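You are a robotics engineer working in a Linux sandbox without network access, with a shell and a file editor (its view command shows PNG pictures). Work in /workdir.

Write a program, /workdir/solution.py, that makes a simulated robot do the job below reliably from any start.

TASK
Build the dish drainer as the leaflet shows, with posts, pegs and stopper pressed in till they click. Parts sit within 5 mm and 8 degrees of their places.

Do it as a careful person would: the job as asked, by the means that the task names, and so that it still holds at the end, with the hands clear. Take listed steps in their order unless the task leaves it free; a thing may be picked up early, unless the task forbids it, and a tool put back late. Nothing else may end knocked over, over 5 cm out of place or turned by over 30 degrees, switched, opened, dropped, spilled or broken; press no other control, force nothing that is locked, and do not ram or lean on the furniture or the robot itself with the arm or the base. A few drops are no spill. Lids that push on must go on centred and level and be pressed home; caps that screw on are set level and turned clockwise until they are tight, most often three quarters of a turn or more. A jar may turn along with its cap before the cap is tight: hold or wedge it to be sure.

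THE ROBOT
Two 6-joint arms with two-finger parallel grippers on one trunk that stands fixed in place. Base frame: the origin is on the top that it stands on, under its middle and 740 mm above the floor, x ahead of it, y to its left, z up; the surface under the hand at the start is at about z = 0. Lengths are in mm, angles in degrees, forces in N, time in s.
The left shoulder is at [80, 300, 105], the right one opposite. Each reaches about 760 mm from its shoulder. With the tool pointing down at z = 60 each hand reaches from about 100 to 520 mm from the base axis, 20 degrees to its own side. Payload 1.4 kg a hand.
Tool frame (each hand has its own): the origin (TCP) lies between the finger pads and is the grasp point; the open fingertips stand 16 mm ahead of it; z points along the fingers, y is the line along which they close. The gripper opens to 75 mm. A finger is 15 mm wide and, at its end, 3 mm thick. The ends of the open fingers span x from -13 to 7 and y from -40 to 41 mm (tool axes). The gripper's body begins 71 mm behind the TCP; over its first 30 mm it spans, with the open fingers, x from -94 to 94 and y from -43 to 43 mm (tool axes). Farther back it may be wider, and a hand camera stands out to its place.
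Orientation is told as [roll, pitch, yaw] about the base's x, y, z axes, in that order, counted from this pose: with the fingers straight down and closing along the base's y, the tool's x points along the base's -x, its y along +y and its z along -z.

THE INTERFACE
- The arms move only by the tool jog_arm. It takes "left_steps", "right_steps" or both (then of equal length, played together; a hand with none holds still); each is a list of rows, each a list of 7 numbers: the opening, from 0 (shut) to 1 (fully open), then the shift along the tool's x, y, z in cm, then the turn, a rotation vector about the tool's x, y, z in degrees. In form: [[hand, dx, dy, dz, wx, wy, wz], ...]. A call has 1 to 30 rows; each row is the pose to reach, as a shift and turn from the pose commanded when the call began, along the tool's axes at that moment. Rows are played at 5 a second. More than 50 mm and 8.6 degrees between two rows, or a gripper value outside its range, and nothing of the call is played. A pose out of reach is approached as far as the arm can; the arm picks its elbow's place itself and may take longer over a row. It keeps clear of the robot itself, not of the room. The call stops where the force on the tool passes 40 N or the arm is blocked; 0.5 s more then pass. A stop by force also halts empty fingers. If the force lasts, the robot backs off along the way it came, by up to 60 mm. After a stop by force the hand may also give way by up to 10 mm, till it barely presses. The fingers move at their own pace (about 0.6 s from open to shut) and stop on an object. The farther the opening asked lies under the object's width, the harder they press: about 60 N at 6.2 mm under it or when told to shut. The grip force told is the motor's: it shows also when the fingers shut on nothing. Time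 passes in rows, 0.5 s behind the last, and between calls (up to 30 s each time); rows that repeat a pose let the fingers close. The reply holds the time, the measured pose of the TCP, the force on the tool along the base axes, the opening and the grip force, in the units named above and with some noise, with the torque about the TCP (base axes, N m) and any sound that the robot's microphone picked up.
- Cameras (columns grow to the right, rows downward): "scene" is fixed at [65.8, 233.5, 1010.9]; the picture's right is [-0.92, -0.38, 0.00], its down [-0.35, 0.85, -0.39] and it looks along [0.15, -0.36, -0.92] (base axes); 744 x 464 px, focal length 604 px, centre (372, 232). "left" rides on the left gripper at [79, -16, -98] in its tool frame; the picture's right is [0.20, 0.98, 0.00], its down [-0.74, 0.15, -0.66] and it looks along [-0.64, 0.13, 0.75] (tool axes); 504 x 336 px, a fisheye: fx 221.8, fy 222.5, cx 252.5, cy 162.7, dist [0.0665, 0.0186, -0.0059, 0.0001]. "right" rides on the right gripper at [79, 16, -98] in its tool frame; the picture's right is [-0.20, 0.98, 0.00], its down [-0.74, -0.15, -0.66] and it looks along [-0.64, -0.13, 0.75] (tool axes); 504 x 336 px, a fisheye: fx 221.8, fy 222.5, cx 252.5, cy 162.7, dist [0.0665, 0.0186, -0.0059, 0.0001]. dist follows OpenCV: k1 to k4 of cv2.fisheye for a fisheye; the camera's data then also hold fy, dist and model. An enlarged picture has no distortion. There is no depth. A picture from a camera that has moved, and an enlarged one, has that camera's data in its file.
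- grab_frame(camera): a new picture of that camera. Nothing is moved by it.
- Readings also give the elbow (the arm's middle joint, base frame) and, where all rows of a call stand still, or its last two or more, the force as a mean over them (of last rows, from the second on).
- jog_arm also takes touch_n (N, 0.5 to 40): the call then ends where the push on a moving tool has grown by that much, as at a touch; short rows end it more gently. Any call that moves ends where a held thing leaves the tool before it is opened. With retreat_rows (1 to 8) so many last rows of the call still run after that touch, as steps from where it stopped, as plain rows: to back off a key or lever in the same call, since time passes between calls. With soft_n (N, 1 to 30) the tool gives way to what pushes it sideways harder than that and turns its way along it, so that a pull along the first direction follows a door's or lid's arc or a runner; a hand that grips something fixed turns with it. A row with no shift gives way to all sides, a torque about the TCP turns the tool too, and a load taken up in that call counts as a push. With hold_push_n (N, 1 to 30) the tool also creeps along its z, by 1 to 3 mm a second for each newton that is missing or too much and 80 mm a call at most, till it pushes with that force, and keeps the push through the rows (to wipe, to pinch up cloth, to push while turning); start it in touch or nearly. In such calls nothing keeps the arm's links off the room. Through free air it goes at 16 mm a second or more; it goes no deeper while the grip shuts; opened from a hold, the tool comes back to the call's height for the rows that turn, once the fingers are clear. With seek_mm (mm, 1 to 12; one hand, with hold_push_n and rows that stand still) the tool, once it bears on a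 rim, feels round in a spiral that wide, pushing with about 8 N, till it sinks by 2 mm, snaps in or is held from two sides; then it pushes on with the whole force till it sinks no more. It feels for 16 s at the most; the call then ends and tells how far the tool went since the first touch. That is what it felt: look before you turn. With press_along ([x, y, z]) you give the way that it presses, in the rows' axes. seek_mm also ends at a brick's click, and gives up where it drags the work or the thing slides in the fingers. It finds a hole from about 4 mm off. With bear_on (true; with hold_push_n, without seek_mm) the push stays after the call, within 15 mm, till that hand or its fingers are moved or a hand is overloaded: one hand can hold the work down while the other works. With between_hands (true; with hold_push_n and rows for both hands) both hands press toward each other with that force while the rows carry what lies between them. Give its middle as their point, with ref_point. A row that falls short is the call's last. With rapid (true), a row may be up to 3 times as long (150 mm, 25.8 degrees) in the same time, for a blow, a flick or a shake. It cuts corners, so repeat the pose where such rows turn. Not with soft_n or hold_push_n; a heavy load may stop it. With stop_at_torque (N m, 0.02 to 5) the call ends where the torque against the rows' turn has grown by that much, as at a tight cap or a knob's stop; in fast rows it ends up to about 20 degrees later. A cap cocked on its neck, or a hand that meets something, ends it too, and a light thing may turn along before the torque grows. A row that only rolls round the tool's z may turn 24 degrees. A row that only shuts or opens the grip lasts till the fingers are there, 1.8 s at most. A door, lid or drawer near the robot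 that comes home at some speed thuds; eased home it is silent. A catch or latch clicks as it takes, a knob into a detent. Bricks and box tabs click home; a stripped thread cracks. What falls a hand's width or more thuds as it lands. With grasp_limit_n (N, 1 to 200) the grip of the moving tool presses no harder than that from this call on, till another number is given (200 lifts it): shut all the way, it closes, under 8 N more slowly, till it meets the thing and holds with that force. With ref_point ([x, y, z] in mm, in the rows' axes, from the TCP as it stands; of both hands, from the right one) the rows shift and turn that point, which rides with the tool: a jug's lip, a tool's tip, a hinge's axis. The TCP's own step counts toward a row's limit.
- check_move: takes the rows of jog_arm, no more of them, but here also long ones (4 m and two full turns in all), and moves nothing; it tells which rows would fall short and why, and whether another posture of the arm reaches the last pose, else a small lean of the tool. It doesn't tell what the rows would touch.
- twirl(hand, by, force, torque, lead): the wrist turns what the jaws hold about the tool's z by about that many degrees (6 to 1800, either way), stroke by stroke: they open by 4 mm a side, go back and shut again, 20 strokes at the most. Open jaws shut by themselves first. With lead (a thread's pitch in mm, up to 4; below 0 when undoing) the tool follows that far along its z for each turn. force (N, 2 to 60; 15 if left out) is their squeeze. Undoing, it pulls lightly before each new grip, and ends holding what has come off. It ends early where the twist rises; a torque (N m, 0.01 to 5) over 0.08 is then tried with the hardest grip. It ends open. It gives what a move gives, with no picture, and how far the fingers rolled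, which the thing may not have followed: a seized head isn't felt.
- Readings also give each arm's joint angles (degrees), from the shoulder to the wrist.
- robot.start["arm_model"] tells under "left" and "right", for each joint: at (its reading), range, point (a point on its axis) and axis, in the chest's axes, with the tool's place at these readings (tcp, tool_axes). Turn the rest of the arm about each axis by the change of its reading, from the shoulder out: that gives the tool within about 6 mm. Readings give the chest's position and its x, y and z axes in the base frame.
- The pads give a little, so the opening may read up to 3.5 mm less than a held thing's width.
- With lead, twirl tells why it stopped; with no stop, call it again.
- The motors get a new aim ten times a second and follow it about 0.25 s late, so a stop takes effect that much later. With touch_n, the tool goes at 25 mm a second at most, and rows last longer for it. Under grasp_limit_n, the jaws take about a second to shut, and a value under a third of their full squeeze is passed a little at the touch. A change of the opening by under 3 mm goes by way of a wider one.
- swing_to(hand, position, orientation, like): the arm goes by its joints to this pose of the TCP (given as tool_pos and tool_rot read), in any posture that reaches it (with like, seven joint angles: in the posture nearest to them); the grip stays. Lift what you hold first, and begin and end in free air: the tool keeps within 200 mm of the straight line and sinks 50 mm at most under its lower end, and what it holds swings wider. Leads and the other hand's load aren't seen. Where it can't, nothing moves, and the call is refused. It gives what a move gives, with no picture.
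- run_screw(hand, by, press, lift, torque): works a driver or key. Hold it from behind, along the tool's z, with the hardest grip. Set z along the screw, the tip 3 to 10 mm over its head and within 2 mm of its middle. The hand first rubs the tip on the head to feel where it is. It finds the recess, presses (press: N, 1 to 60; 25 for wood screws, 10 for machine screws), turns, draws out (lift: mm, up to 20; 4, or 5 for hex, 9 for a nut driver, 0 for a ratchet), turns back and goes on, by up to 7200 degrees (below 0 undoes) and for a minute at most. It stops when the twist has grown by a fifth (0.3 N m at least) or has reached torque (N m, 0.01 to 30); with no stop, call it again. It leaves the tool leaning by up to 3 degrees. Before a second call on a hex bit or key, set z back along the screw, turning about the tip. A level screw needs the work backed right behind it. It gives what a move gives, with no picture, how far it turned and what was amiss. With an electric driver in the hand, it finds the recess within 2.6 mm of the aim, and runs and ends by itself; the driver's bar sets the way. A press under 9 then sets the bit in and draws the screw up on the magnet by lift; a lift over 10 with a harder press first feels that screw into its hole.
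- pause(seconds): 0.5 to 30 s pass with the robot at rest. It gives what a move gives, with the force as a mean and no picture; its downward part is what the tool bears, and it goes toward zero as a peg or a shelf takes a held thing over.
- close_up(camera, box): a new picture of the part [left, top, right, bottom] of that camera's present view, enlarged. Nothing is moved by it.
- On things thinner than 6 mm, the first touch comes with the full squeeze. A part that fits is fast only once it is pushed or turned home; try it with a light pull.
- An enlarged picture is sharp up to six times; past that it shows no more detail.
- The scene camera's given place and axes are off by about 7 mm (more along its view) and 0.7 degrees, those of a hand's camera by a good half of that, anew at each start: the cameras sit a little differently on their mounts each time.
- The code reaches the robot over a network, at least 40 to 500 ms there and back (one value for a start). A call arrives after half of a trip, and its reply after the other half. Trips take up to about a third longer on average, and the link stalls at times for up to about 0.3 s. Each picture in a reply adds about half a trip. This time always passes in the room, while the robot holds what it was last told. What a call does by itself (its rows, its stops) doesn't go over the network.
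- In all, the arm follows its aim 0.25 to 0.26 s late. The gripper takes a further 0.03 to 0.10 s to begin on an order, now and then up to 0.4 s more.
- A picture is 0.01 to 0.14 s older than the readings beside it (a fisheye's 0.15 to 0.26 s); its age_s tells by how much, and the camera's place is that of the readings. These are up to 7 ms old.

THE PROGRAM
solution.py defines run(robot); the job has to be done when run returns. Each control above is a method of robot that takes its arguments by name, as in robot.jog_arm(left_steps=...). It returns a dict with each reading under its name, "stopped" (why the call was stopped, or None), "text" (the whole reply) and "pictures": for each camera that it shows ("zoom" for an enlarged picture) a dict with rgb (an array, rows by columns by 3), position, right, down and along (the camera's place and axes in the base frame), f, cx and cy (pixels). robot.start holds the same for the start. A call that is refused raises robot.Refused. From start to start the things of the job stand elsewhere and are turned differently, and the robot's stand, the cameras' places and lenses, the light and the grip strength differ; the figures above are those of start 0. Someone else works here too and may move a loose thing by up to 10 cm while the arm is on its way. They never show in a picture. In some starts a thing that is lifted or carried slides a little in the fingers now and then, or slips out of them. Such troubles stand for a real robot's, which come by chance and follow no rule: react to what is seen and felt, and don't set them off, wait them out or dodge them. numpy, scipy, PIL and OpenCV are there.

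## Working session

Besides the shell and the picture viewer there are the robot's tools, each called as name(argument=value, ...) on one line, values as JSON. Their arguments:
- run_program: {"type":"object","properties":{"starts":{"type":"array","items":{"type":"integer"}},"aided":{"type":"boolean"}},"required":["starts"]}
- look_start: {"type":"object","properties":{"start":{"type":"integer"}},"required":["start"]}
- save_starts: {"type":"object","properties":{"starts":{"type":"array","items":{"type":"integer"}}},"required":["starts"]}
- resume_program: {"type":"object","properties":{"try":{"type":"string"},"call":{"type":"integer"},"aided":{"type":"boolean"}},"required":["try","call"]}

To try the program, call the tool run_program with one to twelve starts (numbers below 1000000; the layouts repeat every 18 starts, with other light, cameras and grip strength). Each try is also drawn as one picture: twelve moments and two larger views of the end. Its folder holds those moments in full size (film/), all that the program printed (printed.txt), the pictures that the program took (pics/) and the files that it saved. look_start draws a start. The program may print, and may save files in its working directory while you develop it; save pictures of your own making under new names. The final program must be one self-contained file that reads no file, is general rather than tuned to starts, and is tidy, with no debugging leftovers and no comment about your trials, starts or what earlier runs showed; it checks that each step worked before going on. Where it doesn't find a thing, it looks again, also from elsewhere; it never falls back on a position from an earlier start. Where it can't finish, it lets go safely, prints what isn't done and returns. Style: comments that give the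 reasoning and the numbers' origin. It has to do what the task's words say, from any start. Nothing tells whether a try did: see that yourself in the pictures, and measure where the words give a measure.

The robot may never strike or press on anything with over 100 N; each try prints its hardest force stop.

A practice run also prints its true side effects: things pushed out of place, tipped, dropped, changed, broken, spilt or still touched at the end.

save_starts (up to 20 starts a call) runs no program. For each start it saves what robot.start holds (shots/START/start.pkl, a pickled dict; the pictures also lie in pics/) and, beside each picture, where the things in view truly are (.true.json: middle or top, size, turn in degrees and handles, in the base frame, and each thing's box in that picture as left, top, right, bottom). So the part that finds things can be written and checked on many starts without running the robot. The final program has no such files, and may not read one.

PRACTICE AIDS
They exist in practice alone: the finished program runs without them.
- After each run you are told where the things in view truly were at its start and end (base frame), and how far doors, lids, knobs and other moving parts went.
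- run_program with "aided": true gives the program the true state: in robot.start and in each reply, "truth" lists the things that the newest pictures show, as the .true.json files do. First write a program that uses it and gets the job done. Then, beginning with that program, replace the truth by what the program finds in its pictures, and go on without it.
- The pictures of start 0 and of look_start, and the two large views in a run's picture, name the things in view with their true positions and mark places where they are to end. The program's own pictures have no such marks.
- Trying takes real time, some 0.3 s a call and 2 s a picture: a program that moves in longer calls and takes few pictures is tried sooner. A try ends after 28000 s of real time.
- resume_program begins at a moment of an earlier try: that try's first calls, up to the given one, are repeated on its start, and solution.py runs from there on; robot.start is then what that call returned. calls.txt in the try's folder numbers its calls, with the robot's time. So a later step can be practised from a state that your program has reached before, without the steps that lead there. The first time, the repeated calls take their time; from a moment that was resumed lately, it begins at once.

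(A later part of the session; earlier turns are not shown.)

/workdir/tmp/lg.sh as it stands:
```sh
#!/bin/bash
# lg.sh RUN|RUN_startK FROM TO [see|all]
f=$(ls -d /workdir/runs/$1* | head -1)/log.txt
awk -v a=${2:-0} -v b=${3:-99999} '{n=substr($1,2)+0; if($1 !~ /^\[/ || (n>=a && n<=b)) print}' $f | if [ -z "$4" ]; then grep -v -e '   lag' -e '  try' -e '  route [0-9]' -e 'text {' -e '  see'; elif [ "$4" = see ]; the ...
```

```bash
cd /workdir; python3 -c "
import cv2,numpy as np,glob
fs=['runs/025_start103/st/fit0761.jpg','runs/025_start107/st/fit0510.jpg']
ims=[cv2.imread(f) for f in fs]
cv2.imwrite('tmp/a.png',np.vstack(ims))
"; grep -n "class Fit" -A22 src/b_vision.py; ls runs/025_start102/st | grep -e 047 -e 048 -e 069
```

```text
355:class Fit:
356-    """A body's pose in the camera's frame, and the share and count of its `total` edge points that matched.
357-
358-    `info` and `pull` are what the picture alone tells: curvature and slope of its log-likelihood at T.
359-    """
360-
361-    def __init__(self, T, info=None, pull=None, share=0.0, count=0, total=0):
362-        self.T, self.info, self.pull = T, info, pull
363-        self.share, self.count, self.total = share, count, total
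364-        self.surprise = 0.0  # the squared number of standard deviations from the expected pose
365-
366-    def shows(self, least=0.45):
367-        return self.share > least and self.count >= 10
368-
369-    def denies(self):
370-        """Enough of the body should be in sight, and it isn't."""
371-        return self.share < 0.3 and self.total >= 20
372-
373-
374-def refine(view, body, T, prior, cov, others=(), blocked=None, reaches=(6, 4, 2.5, 2, 2)):
375-    """Pulls the model's edges onto the picture's, held by the prior pose and its covariance."""
376-    hold = np.linalg.inv(cov + 1e-12 * np.eye(6))
377-    px = max(view.f[0] / 450, 1.0) if view.dist is None else 1.0
fit0048.jpg
fit0069.jpg
fit0476.jpg
fit0696.jpg
job0471.pkl
job0481.pkl
job0489.pkl
job0695.pkl
shot0048.pkl
shot0069.pkl
shot0470.pkl
shot0476.pkl
shot0477.pkl
shot0480.pkl
shot0486.pkl
shot0488.pkl
shot0691.pkl
shot0693.pkl
shot0696.pkl
shot0697.pkl
shot0699.pkl
```

View /workdir/tmp/a.png

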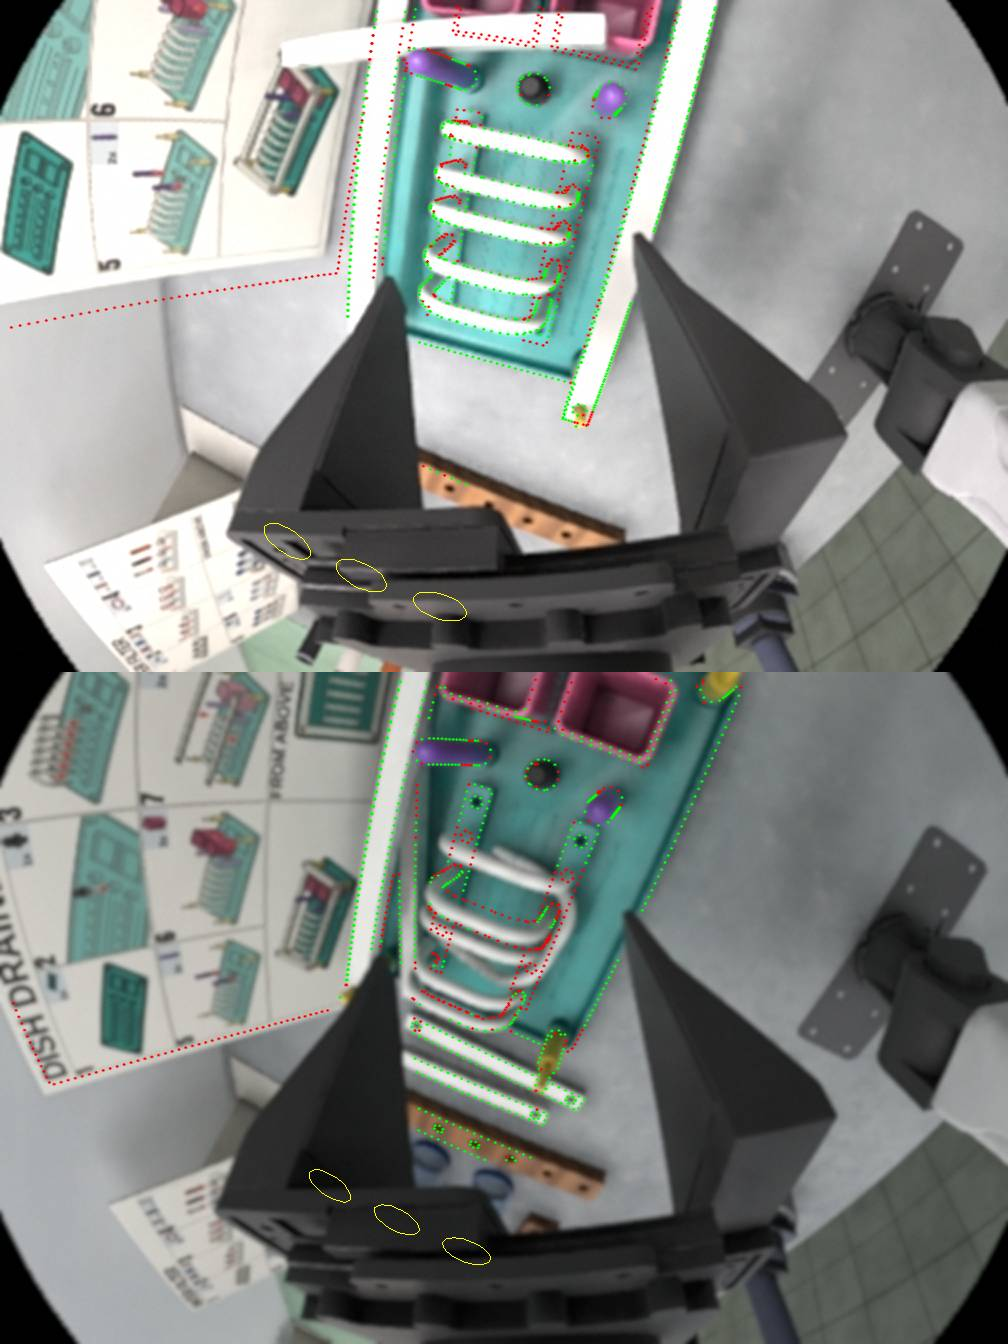

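```bash
cd /workdir; tmp/lg.sh 025_start106 370 392 | cut -c1-330; tmp/lg.sh 025_start111 668 684 | cut -c1-330; cat src/d_arm.py | sed -n 1,100p
```

```text
[373 1614] MARK done 13 cup
[374 1619] PLAN cup right 30.2 [ 0.  0. 50.] [-0.   -0.97 -0.26] [ 440.36 -449.88   24.08] [-0.98 -0.19  0.03] 10 
[375 1621]  near 1.8 15.7
[377 1630]  pre [-0.67  1.76  4.22  0.01  0.05 -0.45]
[378 1636]  at [1.79 0.58 0.93 0.04 0.18 0.3 ] [ 0.3 -0.2  1.7]
[379 1639]  shut 43.1 [1.76 0.59 0.8  0.01 0.19 0.21] [ 0.8 -1.5  5.7]
[381 1647] SET DOWN True [ 118.55 -569.76   49.62] [ 0.96 -0.12 -0.25]
[385 1674]   STOP the right forearm leant on something, up to 19 N / stops so far: 1 / stopped in row 3 (right hand): the arm was blocked (forearm on something outside); the commanded pose is now the measured one
[386 1675] TROUBLE stopped in row 3 (right hand): the arm was blocked (forearm on something outside); the commanded pose is now the measured one
[386 1675] MARK trouble
[392 1691] SET DOWN True [ 118.31 -569.88   49.67] [ 0.96 -0.12 -0.26]
[668 3108]  near 2.3 16.0
[670 3116]  pre [ 1.08 -1.13  0.2   0.56 -0.33  0.15]
[671 3120]  at [-1.3   0.74  0.29 -0.12 -0.09  0.03] [-0.5  0.9  1.4]
[672 3122]  shut 49.2 [-1.49  1.07 -0.3   0.02 -0.16  0.03] [-0.4  1.5  2.2]
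[674 3127] SET DOWN True [ 122.44 -570.48   44.55] [ 0.92 -0.29 -0.25]
[678 3145]   STOP the right forearm leant on something, up to 20 N / stops so far: 5, the hardest at 57 N / stopped in row 4 (right hand): the arm was blocked (forearm on something outside); the commanded pose is now the measured 
[679 3146] TROUBLE stopped in row 4 (right hand): the arm was blocked (forearm on something outside); the commanded pose is now the measured one
[679 3146] MARK trouble


# ---------------------------------------------------------------- the arms' build
# Lengths and limits follow from robot.start["arm_model"]. The six angles (base, shoulder, elbow,
# wrist pitch, wrist roll, spin) are counted from the pose in which all links point straight up.

BASES = {'left': np.array([60.0, 300, 0]), 'right': np.array([60.0, -300, 0])}
SHOULDER_AT, UPPER, FORE, WRIST = (20.0, 0.0, 105.0), 264.0, 252.3, 73.7
TOOL_AT = np.array([44.0, 0.0, 166.3])
CHAIN = [((0, 0, 0), 2), (SHOULDER_AT, 1), ((0, 0, UPPER), 1), ((0, 0, FORE), 1), ((0, 0, WRIST), 0), ((0, 0, 0), 2)]
JOINT_LOW = np.radians([-148, -88, 12, -74, -88, -118])   # the elbow stays short of straight
JOINT_HIGH = np.radians([148, 118, 161, 101.8, 88, 118])


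def links(base, q):
    """Frames of the six joints and of the tool, for one set of angles or a stack of them."""
    T, frames = pose(base), []
    for k, (step, axis) in enumerate(CHAIN):
        turn = np.tile(pose(step), q.shape[:-1] + (1, 1))
        i, j = (axis + 1) % 3, (axis + 2) % 3
        turn[..., i, i] = turn[..., j, j] = np.cos(q[..., k])
        turn[..., j, i] = np.sin(q[..., k])
        turn[..., i, j] = -turn[..., j, i]
        T = T @ turn
        frames.append(T)
    return frames + [T @ pose(TOOL_AT)]


def angles(base, T):
    """The angles that put the tool at T (or a stack of poses). Out of reach, the elbow's is 0."""
    R = T[..., :3, :3]
    W = T[..., :3, 3] - R @ TOOL_AT - base
    heading = np.arctan2(W[..., 1], W[..., 0])
    c, s = np.cos(heading)[..., None], np.sin(heading)[..., None]
    ahead, side = c * R[..., 0, :] + s * R[..., 1, :], c * R[..., 1, :] - s * R[..., 0, :]
    pitch = np.arctan2(ahead[..., 2], R[..., 2, 2]) % (2 * np.pi)
    r = np.hypot(W[..., 0], W[..., 1]) - WRIST * np.sin(pitch) - SHOULDER_AT[0]
    z = W[..., 2] - WRIST * np.cos(pitch) - SHOULDER_AT[2]
    elbow = np.arccos(np.clip((r * r + z * z - UPPER ** 2 - FORE ** 2) / (2 * UPPER * FORE), -1, 1))
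    shoulder = np.arctan2(r, z) - np.arctan2(FORE * np.sin(elbow), UPPER + FORE * np.cos(elbow))
    return np.stack([heading, shoulder, elbow, pitch - shoulder - elbow,
                     -np.arcsin(np.clip(side[..., 2], -1, 1)), np.arctan2(side[..., 0], side[..., 1])], -1)


def leeway(q):
    """Degrees to the nearest joint limit."""
    return np.degrees(np.minimum(q - JOINT_LOW, JOINT_HIGH - q).min(-1))


def lifted(base, q, height, joint=1):
    """The posture with the hand about that much higher by one joint alone. The shoulder can do that from anywhere."""
    frames = links(base, q)
    return q - np.eye(6)[joint] * height / np.linalg.norm((frames[6] - frames[joint])[:2, 3])


def finger_balls(opening):
    """The fingers as balls (x, y, z, radius) in the tool's frame; they slant back and thicken upward."""
    balls = []
    for z in (14, 9, 3, -4, -12, -21, -32, -44, -57):
        back, front, thick = (np.interp(z, (-58, -12, 16), v) for v in ((-59, -29, -5), (6, 10, 6), (29, 8, 3.5)))
        r = thick / 2
        for x in np.linspace(back + r, front - r, max(int((front - back) / max(1.3 * thick, 5)), 2) + 1):
            balls += [(x, side * (opening / 2 + r), z, r) for side in (1, -1)]
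    return np.array(balls)


def palm_balls(opening, side):
    """The gripper's body with its slides, the stick and the camera, and the motor behind them."""
    wide = max(43.0, opening / 2 + 42) - 14
    return np.array([(x, y, -86, 18) for x in (-76, -44, -10) for y in np.linspace(-wide, wide, 5)]
                    + [(x, -side * 16, -108, 15) for x in (10, 35, 60)] + [(84, -side * 16, -102, 24)]
                    + [(-44, 0, z, 38) for z in (-118, -155)])


# Balls along the links, each in the frame of the joint that carries it.
LINK_BALLS = {1: [(0, 0, z, 42) for z in (40, 85, 130, 175, 220)],
              2: [(0, 0, 0, 52), (-45, 0, 45, 50)] + [(-50 + 10 * k, 0, 95 + 38 * k, 40) for k in range(4)],
              3: [(0, 0, 0, 44), (-45, 0, 25, 35), (-40, 0, 74, 38), (-72, 0, 74, 34)]}


def carried(T, balls):
    """Balls given in the frame T, or in each of a stack of frames."""
    balls = np.asarray(balls, float)
    centres = balls[:, :3] @ np.swapaxes(T[..., :3, :3], -1, -2) + T[..., None, :3, 3]
    return np.concatenate([centres, np.broadcast_to(balls[:, 3:], centres.shape[:-1] + (1,))], -1)


def part_balls(kind):
    balls = []
    for T, half, r in SOLIDS[kind]:
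        axes = [np.linspace(-h, h, int(2 * h / max(2 * r, 20)) + 2) if h > 0 else [0] for h in half]
        balls += [(*p, r) for p in apply(T, np.stack(np.meshgrid(*axes), -1).reshape(-1, 3))]
    return np.array(balls)


# The arms' feet with their plates, and the mast between them.
FEET = {name: [slab(b + [0, 0, 3], (36, 100, 3)), slab(b + [0, 0, 35], (40, 40, 35), 10),
               rod(b + [0, 0, 70], b + [0, 0, 100], 52)] for name, b in BASES.items()}
MAST = [rod((0, 0, 0), (0, 0, 30), 52), rod((0, 0, 60), (0, 0, 90), 36), rod((0, 0, 90), (-155, 0, 550), 24),
        slab((-130, 0, 650), (80, 80, 80), 40)]
```

```bash
cd /workdir; tmp/lg.sh 025_start109 385 402 all | grep -v '  try' | cut -c1-200 | head -50; ls runs/025_start109/st | grep fit0[34] | sed -n '/fit038/,/fit041/p' | tr '\n' ' '; echo;  tmp/lg.sh 025_start104 340 372 | cut -c1-200 | head -40
```

```text
[385 1653]    lag [ 0.16  0.05 -0.65  0.55 -0.18  0.06] [ 1.  1. -1.  1. -1.  1.] band [0.1  0.2  0.04 0.27 0.25 0.35] bias [-0.07 -0.04  0.04 -0.18 -0.04  0.03] [-4.1 -0.4 -1.6]
[387 1656]   see right tray 0.69 599 [-2.28 -1.89  0.11 -0.05 -0.12 -0.02] [ 410.5  -108.71   -0.26] True
[387 1656]   see right rack 1.0 105 [-0.28 -0.13  0.07  0.05 -0.    0.14] [ 351.59 -343.12    0.52] True
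[387 1657]   see right short rail 1.0 39 [-0.02 -0.19 -0.27 -0.02  0.03 -0.02] [389.15  85.31  -0.39] True
[387 1657]   see right hoop 0.54 48 [ 0.35 -0.05  0.02  0.   -0.09 -0.19] [ 342.51 -448.38    4.7 ] True
[387 1658]   lead peg [ 300.14 -183.83   26.99] [ 0.97  0.07 -0.22] 0.85 [(0.55, 64), (0.54, 28)] False []
[387 1658]   lead peg [ 411.66 -178.73    8.82] [-1.   -0.02 -0.02] 1.0 [(0.85, 53), (0.0, 22)] False []
[387 1658]   lead peg [ 410.86 -178.53   11.56] [-0.99 -0.02  0.11] 0.85 [(0.82, 55), (0.74, 23)] True (np.float64(0.8118577075098814), True)
[387 1658]   lead peg [ 306.35 -179.52    8.82] [ 1.   -0.01 -0.02] 1.0 [(0.6, 60), (0.0, 25)] False False
[387 1659]   lead peg [ 306.15 -179.99   21.76] [ 1.   -0.   -0.09] 0.85 [(0.61, 64), (0.75, 24)] True (np.float64(0.727734375), True)
[387 1663] PLAN peg right 28.8 [10.36  0.   29.98] [-0.87  0.   -0.5 ] [ 410.86 -178.53   11.56] [-0.99 -0.02  0.11] 18 
[388 1669]  near 2.8 15.3
[388 1669]   route 1 0 15.3 [40.  15.3] [149.41  52.5 ] 149 False
[389 1673]    lag [-0.01  0.05 -0.01  0.24  0.33  0.05] [ 1. -1.  1. -1.  1. -1.] band [0.13 0.21 0.15 0.38 0.29 0.36] bias [-0.01 -0.02 -0.16  0.02 -0.11  0.05] [2.2 1.6 1. ]
[390 1676]   see right tray 0.64 566 [ 0.36  0.1   0.04 -0.06  0.15 -0.03] [ 410.53 -108.7    -0.21] True
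[390 1676]   see right rack 0.97 126 [ 0.29  0.12 -0.22 -0.03 -0.06 -0.08] [ 351.62 -343.13    0.51] True
[390 1676]   see right short rail 0.96 24 [ 0.02 -0.07 -0.15 -0.    0.02 -0.01] [389.15  85.3   -0.4 ] True
[390 1676]   see right cup 0.89 32 [ 0.1   0.93 -0.05 -0.02 -0.01  0.09] [ 563.38 -409.72   -0.12] True
[390 1676]   see right peg 0.94 74 [ 1.34 -0.23 -1.62 -0.33 -0.66 -0.  ] [ 412.27 -178.28   10.09] True
[390 1677]  pre [-0.77 -1.82  1.88  0.17  0.85  0.08]
[391 1681]    lag [ 0.08  0.09 -0.06 -0.22 -0.1  -0.22] [-1.  1.  1. -1. -1. -1.] band [0.13 0.2  0.15 0.34 0.35 0.35] bias [-0.02 -0.01 -0.16  0.1   0.01  0.07] [-1.1  0.4  2. ]
[391 1681]  at [-0.74  1.05  0.37 -0.19 -0.15 -0.3 ] [-1.1  0.4  2. ]
[392 1692]  shut 18.0 [-0.74  1.14 -0.08 -0.27 -0.27 -0.29] [-3.8 -0.9  2.6]
[393 1696] PLAN peg left 4.3 [ 0.  0. 86.] [ 0.77  0.   -0.64] [ 407.87 -182.1    31.68] [-0.99 -0.03  0.14] 12 HANDOVER
[393 1696]   route 2 0 10.2 [10.25 40.  ] [ 45.74 279.8 ] 280 True
[394 1710]    lag [-0.06 -0.47  0.13 -4.61 -3.01  0.27] [ 1. -1. -1. -1. -1.  1.] band [0.11 0.22 0.14 0.38 0.37 0.4 ] bias [ 0.01  0.03 -0.19  0.02 -0.03 -0.01] [ 0.3  0.6 -8.8]
[394 1710] TROUBLE something holds the right arm back
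[394 1710] MARK trouble
[397 1716]   review scene tray 0.04 450
[397 1716]   see scene tray 0.04 20 [-0.01  0.01  0.01 -0.    0.   -0.  ] [ 410.48 -108.48   -0.13] False
[397 1716]   LOST tray
[397 1716]   review scene holder 0.35 125
[397 1716]   see scene holder 0.35 44 [-0.43  0.75 -2.58  0.25 -0.5  -0.44] [364.99 191.98   2.25] False
[397 1716]   review scene short rail 0.55 71
[397 1716]   review scene hoop 0.32 65
[397 1717]   see scene hoop 0.32 21 [-0.46 -0.3  -0.01  0.02 -0.03  0.04] [ 342.73 -448.43    4.71] False
[397 1717]   route 1 0 40.0 [40. 40.] [263.56 264.55] 265 False
[398 1723]   route 1 0 40.0 [40. 40.] [248.2  169.62] 248 True
[399 1734]  park failed the peg slipped out of the fingers
[400 1736]   route 1 0 40.0 [40. 40.] [169.56 169.62] 170 False
[401 1742]   route 1 0 40.0 [40. 40.] [264.45 264.55] 265 False
fit0384.jpg fit0387.jpg fit0390.jpg fit0397.jpg fit0403.jpg fit0406.jpg fit0408.jpg fit0410.jpg 
[341 1588] MARK done 11 peg
[342 1590]   review scene cup 0.5 62
[342 1594] PLAN peg right 26.6 [-10.36   0.    18.02] [0.87 0.   0.5 ] [489.67 -39.87   8.82] [-0.06  1.   -0.02] 10 
[343 1599]  near 2.6 5.3
[345 1607] TROUBLE something holds the right arm back
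[345 1607] MARK trouble
[351 1617]   review scene cup 0.52 62
[351 1622] PLAN peg right 28.1 [-10.36   0.    18.02] [0.87 0.   0.5 ] [489.67 -39.87   8.82] [-0.06  1.   -0.02] 10 
[352 1628]  near 2.7 5.3
[356 1641]  pre [-5.97 -3.51 -5.77  0.94 -0.29 -0.45]
[358 1647]  pre [ 0.96  1.11  0.85 -0.27  0.26  0.01]
[359 1652]  at [ 1.9   2.6   1.74 -0.57  0.26  0.29] [-0.7 -1.6  2.1]
[360 1656]  at [-0.11  0.78  0.31 -0.11  0.1   0.31] [-1.  -0.5  2.2]
[361 1671]  shut 18.1 [ 0.6   1.76 -0.06 -0.47  0.26 -0.63] [0.7 0.6 4.2]
[362 1675] PLAN peg left 6.0 [ 0.  0. 68.] [ 0.34  0.   -0.94] [493.3  -36.93  33.45] [-0.05  1.   -0.02] 12 HANDOVER
[365 1705]  near 3.3 40.0
[367 1722]  pre [  7.8  -30.41  -7.25  -2.36   0.15   4.29]
[368 1732] TROUBLE something holds the left arm back
[368 1732] MARK trouble
[372 1748]   review scene tray 0.13 348
[372 1748]   LOST tray
[372 1748]   review scene rack 0.52 83
[372 1748]   review scene long rail 0.0 74
[372 1748]   LOST long rail
[372 1748]   review scene cup 0.47 62
```

```bash
cd /workdir; python3 -c "
import cv2,numpy as np,glob
fs=['runs/025_start109/st/fit0390.jpg','runs/025_start109/st/fit0397.jpg']
ims=[cv2.imread(f) for f in fs]
ims[1]=cv2.resize(ims[1],(1008,629))
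cv2.imwrite('tmp/a.png',np.vstack(ims))
"; cat src/c_parts.py
```

```text
# ---------------------------------------------------------------- the kit
# All sizes are in mm, measured in close-ups. A part's origin is the middle of its foot, z is up.
# On the tray, x runs along its length towards the cups.

TRAY_TOP = 21.0   # top of the sockets and of the two hole strips
TRAY_CORNERS = [(sx * 143.0, sy * 83.0) for sx in (1, -1) for sy in (1, -1)]
TRAY_BOSSES = [(51.0, y) for y in (48.0, 0.0, -48.0)]
TRAY_SLOTS = [-118.0 + 27.0 * i for i in range(6)]
TRAY_POCKETS = [(104.0, 34.0), (104.0, -34.0)]
LEG = 40.0        # half the distance between a hoop's legs
PLUG = 14.0       # length of the plug under a post, a peg, the stopper or a hoop's leg
SHOULDER = 61.0   # height of a seated post's shoulder, which carries the rails
PIN_TOP = 92.0
RAIL = 14.0       # a rail's height; it is 18 wide
LEAFLET_LEAN = 31.5
JAR_LID = 105.0   # mean height of the lids of the neighbouring kit's jars
BENCH = 785.0     # from those jars to the wall on the right
HOLDER_PLACES = [flat(-132 + 44 * i, 0, z=7) for i in range(7)]  # one empty hole, four posts, two pegs
RACK_PLACES = [flat(-90 + 36 * i, 0, z=7) for i in range(6)]
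# The leaflet's steps 2 to 8. The hoops go in from the right, so that the hand has room on its left.
SEATS = ([('stopper', flat(*TRAY_BOSSES[1], z=7))]
         + [('hoop', flat(x, 0, z=7)) for x in TRAY_SLOTS[::-1]]
         + [('post', flat(*at, z=7)) for at in TRAY_CORNERS]
         + [('peg', flat(*at, z=7)) for at in TRAY_BOSSES[::2]]
         + [('cup', flat(*at, z=5)) for at in TRAY_POCKETS]
         + [('long rail', flat(0, y, 0, SHOULDER)) for y in (83, -83)]
         + [('short rail', flat(x, 0, 90, SHOULDER + RAIL)) for x in (143, -143)])
# How far each part goes down from where it meets its hole or pin.
DEPTH = {'stopper': PLUG, 'post': PLUG, 'peg': PLUG, 'hoop': PLUG, 'cup': 12.0,
         'long rail': PIN_TOP - SHOULDER, 'short rail': PIN_TOP - SHOULDER - RAIL}
PLUGGED = ('stopper', 'post', 'peg')
RAILS = {'long rail': 308.0, 'short rail': 188.0}  # lengths; the holes are 11 from the ends
STEADY = ('cup', *RAILS)  # these can be stood on the table
# The points that have to find a hole or a pin, and how far off they may be: the hole's mouth less the tip.
TIPS = {kind: np.zeros((1, 3)) for kind in PLUGGED}
TIPS.update({'hoop': np.array([[0, LEG, 0], [0, -LEG, 0]]), 'cup': np.array([[20, 24, 0], [-20, -24, 0]])})
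TIPS.update({kind: np.array([[s * (length / 2 - 11), 0, 0] for s in (1, -1)]) for kind, length in RAILS.items()})
CATCH = {'stopper': 2.2, 'post': 2.2, 'peg': 2.2, 'hoop': 1.6, 'cup': 1.4, 'long rail': 2.3, 'short rail': 2.3}
# How a part stands in its hole or on its pins: a hoop may lean sideways, a cup may turn a little.
IN_HOLE = {kind: spread((0.4, 0.4, 0.3), (0.7, 0.7, 0)) for kind in PLUGGED}
IN_HOLE.update({'hoop': spread((0.4, 0.35, 0.3), (0.25, 2.5, 0.4)), 'cup': spread((1.2, 1.2, 0.3), (0.4, 0.4, 2))})
CLICKED = spread((0.15, 0.15, 0.1), (0.2, 0.2, 0))
IN_HOLE.update({kind: spread((0.6, 0.6, 0.4), (1.0, 0.3, 0.3)) for kind in RAILS})


def lying(height, middle, turn):
    """A part turned over, with the point `middle` up its axis at that height above the origin."""
    return pose((0, 0, height), turn) @ pose((0, 0, -middle))


# The ways in which a part comes to rest after a fall.
FALLEN = {
    'stopper': [lying(10, 20, ry(100.4)), lying(19, 19, ry(180))],
    'post': [lying(8, 42, ry(90))], 'peg': [lying(7.9, 53, ry(91))], 'hoop': [lying(5, 42, ry(90))],
    'cup': [lying(22, 40, ry(88)), lying(26, 40, ry(88) @ rz(90)), lying(40, 40, ry(180))],
    **dict.fromkeys(RAILS, [lying(9, RAIL / 2, rx(90))]),
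}


def tray_shape():
    faces = []
    for y in (LEG, -LEG):
        faces.append(oblong(79.5, 9, TRAY_TOP, at=(-50.5, y)))
        faces += [ring(4.5, TRAY_TOP, at=(x, y))[::-1] for x in TRAY_SLOTS]
    for at in TRAY_POCKETS:
        faces += [oblong(24.8, 28.8, 16.9, at=at), oblong(22.25, 26.25, 16.9, at=at)[::-1]]
    for at in TRAY_CORNERS + TRAY_BOSSES:
        faces += [ring(10.4, TRAY_TOP, at=at), ring(5.95, TRAY_TOP, at=at)[::-1]]
    hull = np.vstack([oblong(155, 95, 0, 11.5), oblong(159.8, 99.9, 16.5, 11.5)])
    return Shape('teal', [hull], [(face, 'teal top') for face in faces], low=True)


def arch(*half):
    """A hoop's centre line from its one half, given as (y, z) pairs."""
    return np.array([(0, y, z) for y, z in half] + [(0, -y, z) for y, z in half[::-1]], float)


def hoop_shape():
    path = arch((LEG, 15.3), (LEG, 40), (39.9, 52), (37.1, 61), (33, 67.2), (28.2, 71.4), (20, 74.9), (10, 75.5))
    a = np.arange(12)[:, None] * np.pi / 6
    rings = [p + 4.85 * (np.cos(a) * [1, 0, 0] + np.sin(a) * np.cross(d, [1, 0, 0]))
             for p, d in zip(path, unit(np.gradient(path, axis=0)))]
    tips = [turned((3, 0), (3.7, 2.5), (3.7, 15.3)) + [0, y, 0] for y in (LEG, -LEG)]
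    return Shape('white', [np.vstack(rings[i:i + 2]) for i in range(len(rings) - 1)] + tips)


def rail_shape(length, outline):
    holes = [ring(4.85, RAIL, at=(s * (length / 2 - 11), 0))[::-1] for s in (1, -1)]
    faces = [(oblong(length / 2, 8.95, RAIL), 'white')] + [(hole, 'bore') for hole in holes]
    return Shape('white', [block(length / 2, 9, 0, RAIL)], faces, outline)


def rolled_rail_shape(length):
    face = oblong(RAIL / 2, length / 2, 9, at=(RAIL / 2, 0))[:, [1, 2, 0]]
    return Shape('white', [block(length / 2, 9, 0, RAIL)], [(face, 'white')], outline=False, up=1)


def board_shape(hx, hy, height, radius, holes):
    faces = [oblong(hx, hy, height)] + [ring(radius, height, at=at)[::-1] for at in holes]
    return Shape('wood', [block(hx, hy, 0, height)], [(face, 'wood') for face in faces], outline=False, low=True)


def cup_shape():
    wall = np.vstack([oblong(18.7, 22.8, 0, 5), oblong(20.5, 24.6, 2.5, 7), oblong(23.1, 27, 79, 7), oblong(22.1, 26, 80, 6)])
    return Shape('pink', [wall], [(oblong(20.6, 24.6, 78.8, 5)[::-1], 'pink top')])


PLUG_PIECE = turned((3.8, 0), (5, 1.9), (5, PLUG))
SHAPES = {
    'tray': tray_shape(),
    'rack': board_shape(106, 53, 20, 4.5, [(T[0, 3], y) for T in RACK_PLACES for y in (LEG, -LEG)]),
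    'holder': board_shape(150, 18, 21, 5.5, [T[:2, 3] for T in HOLDER_PLACES]),
    'stopper': Shape('black', [PLUG_PIECE, turned((10.5, PLUG), (10.5, 18)), turned((7.2, 18), (7.2, 36), (6, 38))]),
    'hoop': hoop_shape(),
    'post': Shape('yellow', [PLUG_PIECE, turned((8, PLUG), (8, 54)), turned((4.1, 54), (4.1, 82), (2.5, 85))]),
    'peg': Shape('purple', [PLUG_PIECE, turned((8.5, PLUG), (7, 99.5), (6, 103), (2.8, 105.8))]),
    'cup': cup_shape(),
    **{kind: rail_shape(length, True) for kind, length in RAILS.items()},
    # On the table only a rail's upper face shows, as its sides are just as grey.
    **{'laid ' + kind: rail_shape(length, False) for kind, length in RAILS.items()},
    **{'rolled ' + kind: rolled_rail_shape(length) for kind, length in RAILS.items()},
    'jar': Shape('blue', [turned((31, 0), (31, 105), (25, 110))]),
    'leaflet': Shape('paper', [block(0.5, 210, 0, 297) @ ry(LEAFLET_LEAN).T], low=True),  # A3
}
# What shows of a part that stands in a hole.
SHAPES.update({'sunk ' + kind: Shape(SHAPES[kind].colour,
                                     [np.maximum(p, [-np.inf, -np.inf, DEPTH[kind]]) for p in SHAPES[kind].pieces],
                                     SHAPES[kind].faces) for kind in PLUGGED + ('hoop', 'cup')})


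def finger_pieces(opening):
    """The two fingers in the tool's frame, as the hand camera sees them."""
    tip = np.array([[6.4, -0.1, 14.5], [6.3, 3, 15.6], [-5.4, 0, 14.6], [-5, 3.7, 16]])
    waist = np.array([[6.2, 8, -12], [9.7, 1, -12.1], [-29.4, 0.7, -12.1]])
    root = np.array([[-56.8, 3.1, -58], [6, 27.4, -58], [-10.9, 2, -58], [-58.9, 30, -58]])
    return [(np.vstack(p) + [0, opening / 2, 0]) * [1, side, 1]
            for side in (1, -1) for p in ((tip, waist), (waist, root))]


# For keeping clear of them, things are sets of rounded boxes: (pose, half sizes, radius).

def slab(centre, half, r=0.0, R=None):
    return pose(centre, R), np.array(half, float) - r, r


def rod(a, b, r):
    a, b = np.array(a, float), np.array(b, float)
    z = unit(b - a)
    x = unit(np.cross(z, [0.3, 0.9, 0.1]))
    return slab((a + b) / 2, [r, r, r + np.linalg.norm(b - a) / 2], r, np.stack([x, np.cross(z, x), z], 1))


def rods(path, r):
    return [rod(a, b, r) for a, b in zip(path, path[1:])]


SOLIDS = {
    'tray': [slab((0, 0, 2), (158, 98, 2))]
            + [slab((104 + s * 23.5, 0, 9), (1.5, 63, 8)) for s in (1, -1)]  # the pockets' walls
            + [slab((104, y, 9), (25, half, 8)) for y, half in ((61.5, 1.5), (0, 8), (-61.5, 1.5))]
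            + [slab((*at, 11), (10.4, 10.4, 10), 5) for at in TRAY_CORNERS + TRAY_BOSSES]
            + [piece for s in (1, -1) for piece in (slab((s * 157.5, 0, 9), (2.5, 100, 8)),
                                                    slab((0, s * 97.5, 9), (160, 2.5, 8)),
                                                    slab((-50.5, s * LEG, 11), (79.5, 9, 10)))],
    'rack': [slab((0, 0, 10), (106, 53, 10))],
    'holder': [slab((0, 0, 10.5), (150, 18, 10.5))],
    'stopper': [rod((0, 0, 5), (0, 0, 12), 5), rod((0, 0, 20), (0, 0, 31), 7.2)]
               + rods(ring(8.5, 16, 8)[[*range(8), 0]], 2),
    'hoop': rods(arch((LEG, 5), (LEG, 55), (33, 68), (20, 75)), 5),
    'post': [rod((0, 0, 5), (0, 0, 12), 5), rod((0, 0, 20), (0, 0, 48), 8), rod((0, 0, 54), (0, 0, 81), 4)],
    'peg': [rod((0, 0, 5), (0, 0, 12), 5), rod((0, 0, 20), (0, 0, 98), 8)],
    'cup': [slab((s * 21.5, 0, 40), (1.5, 27, 40), 1.5) for s in (1, -1)]
           + [slab((0, s * 25.5, 40), (23, 1.5, 40), 1.5) for s in (1, -1)],
    **{kind: [slab((0, 0, 7), (length / 2, 9, 7), 3)] for kind, length in RAILS.items()},
    'jar': [slab((0, 0, 50), (19, 32, 62), 12, rz(turn)) for turn in (0, 60, 120)],
    'leaflet': [slab(ry(LEAFLET_LEAN) @ [20, 0, 150], (22, 212, 150), 0, ry(LEAFLET_LEAN))],
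}
```

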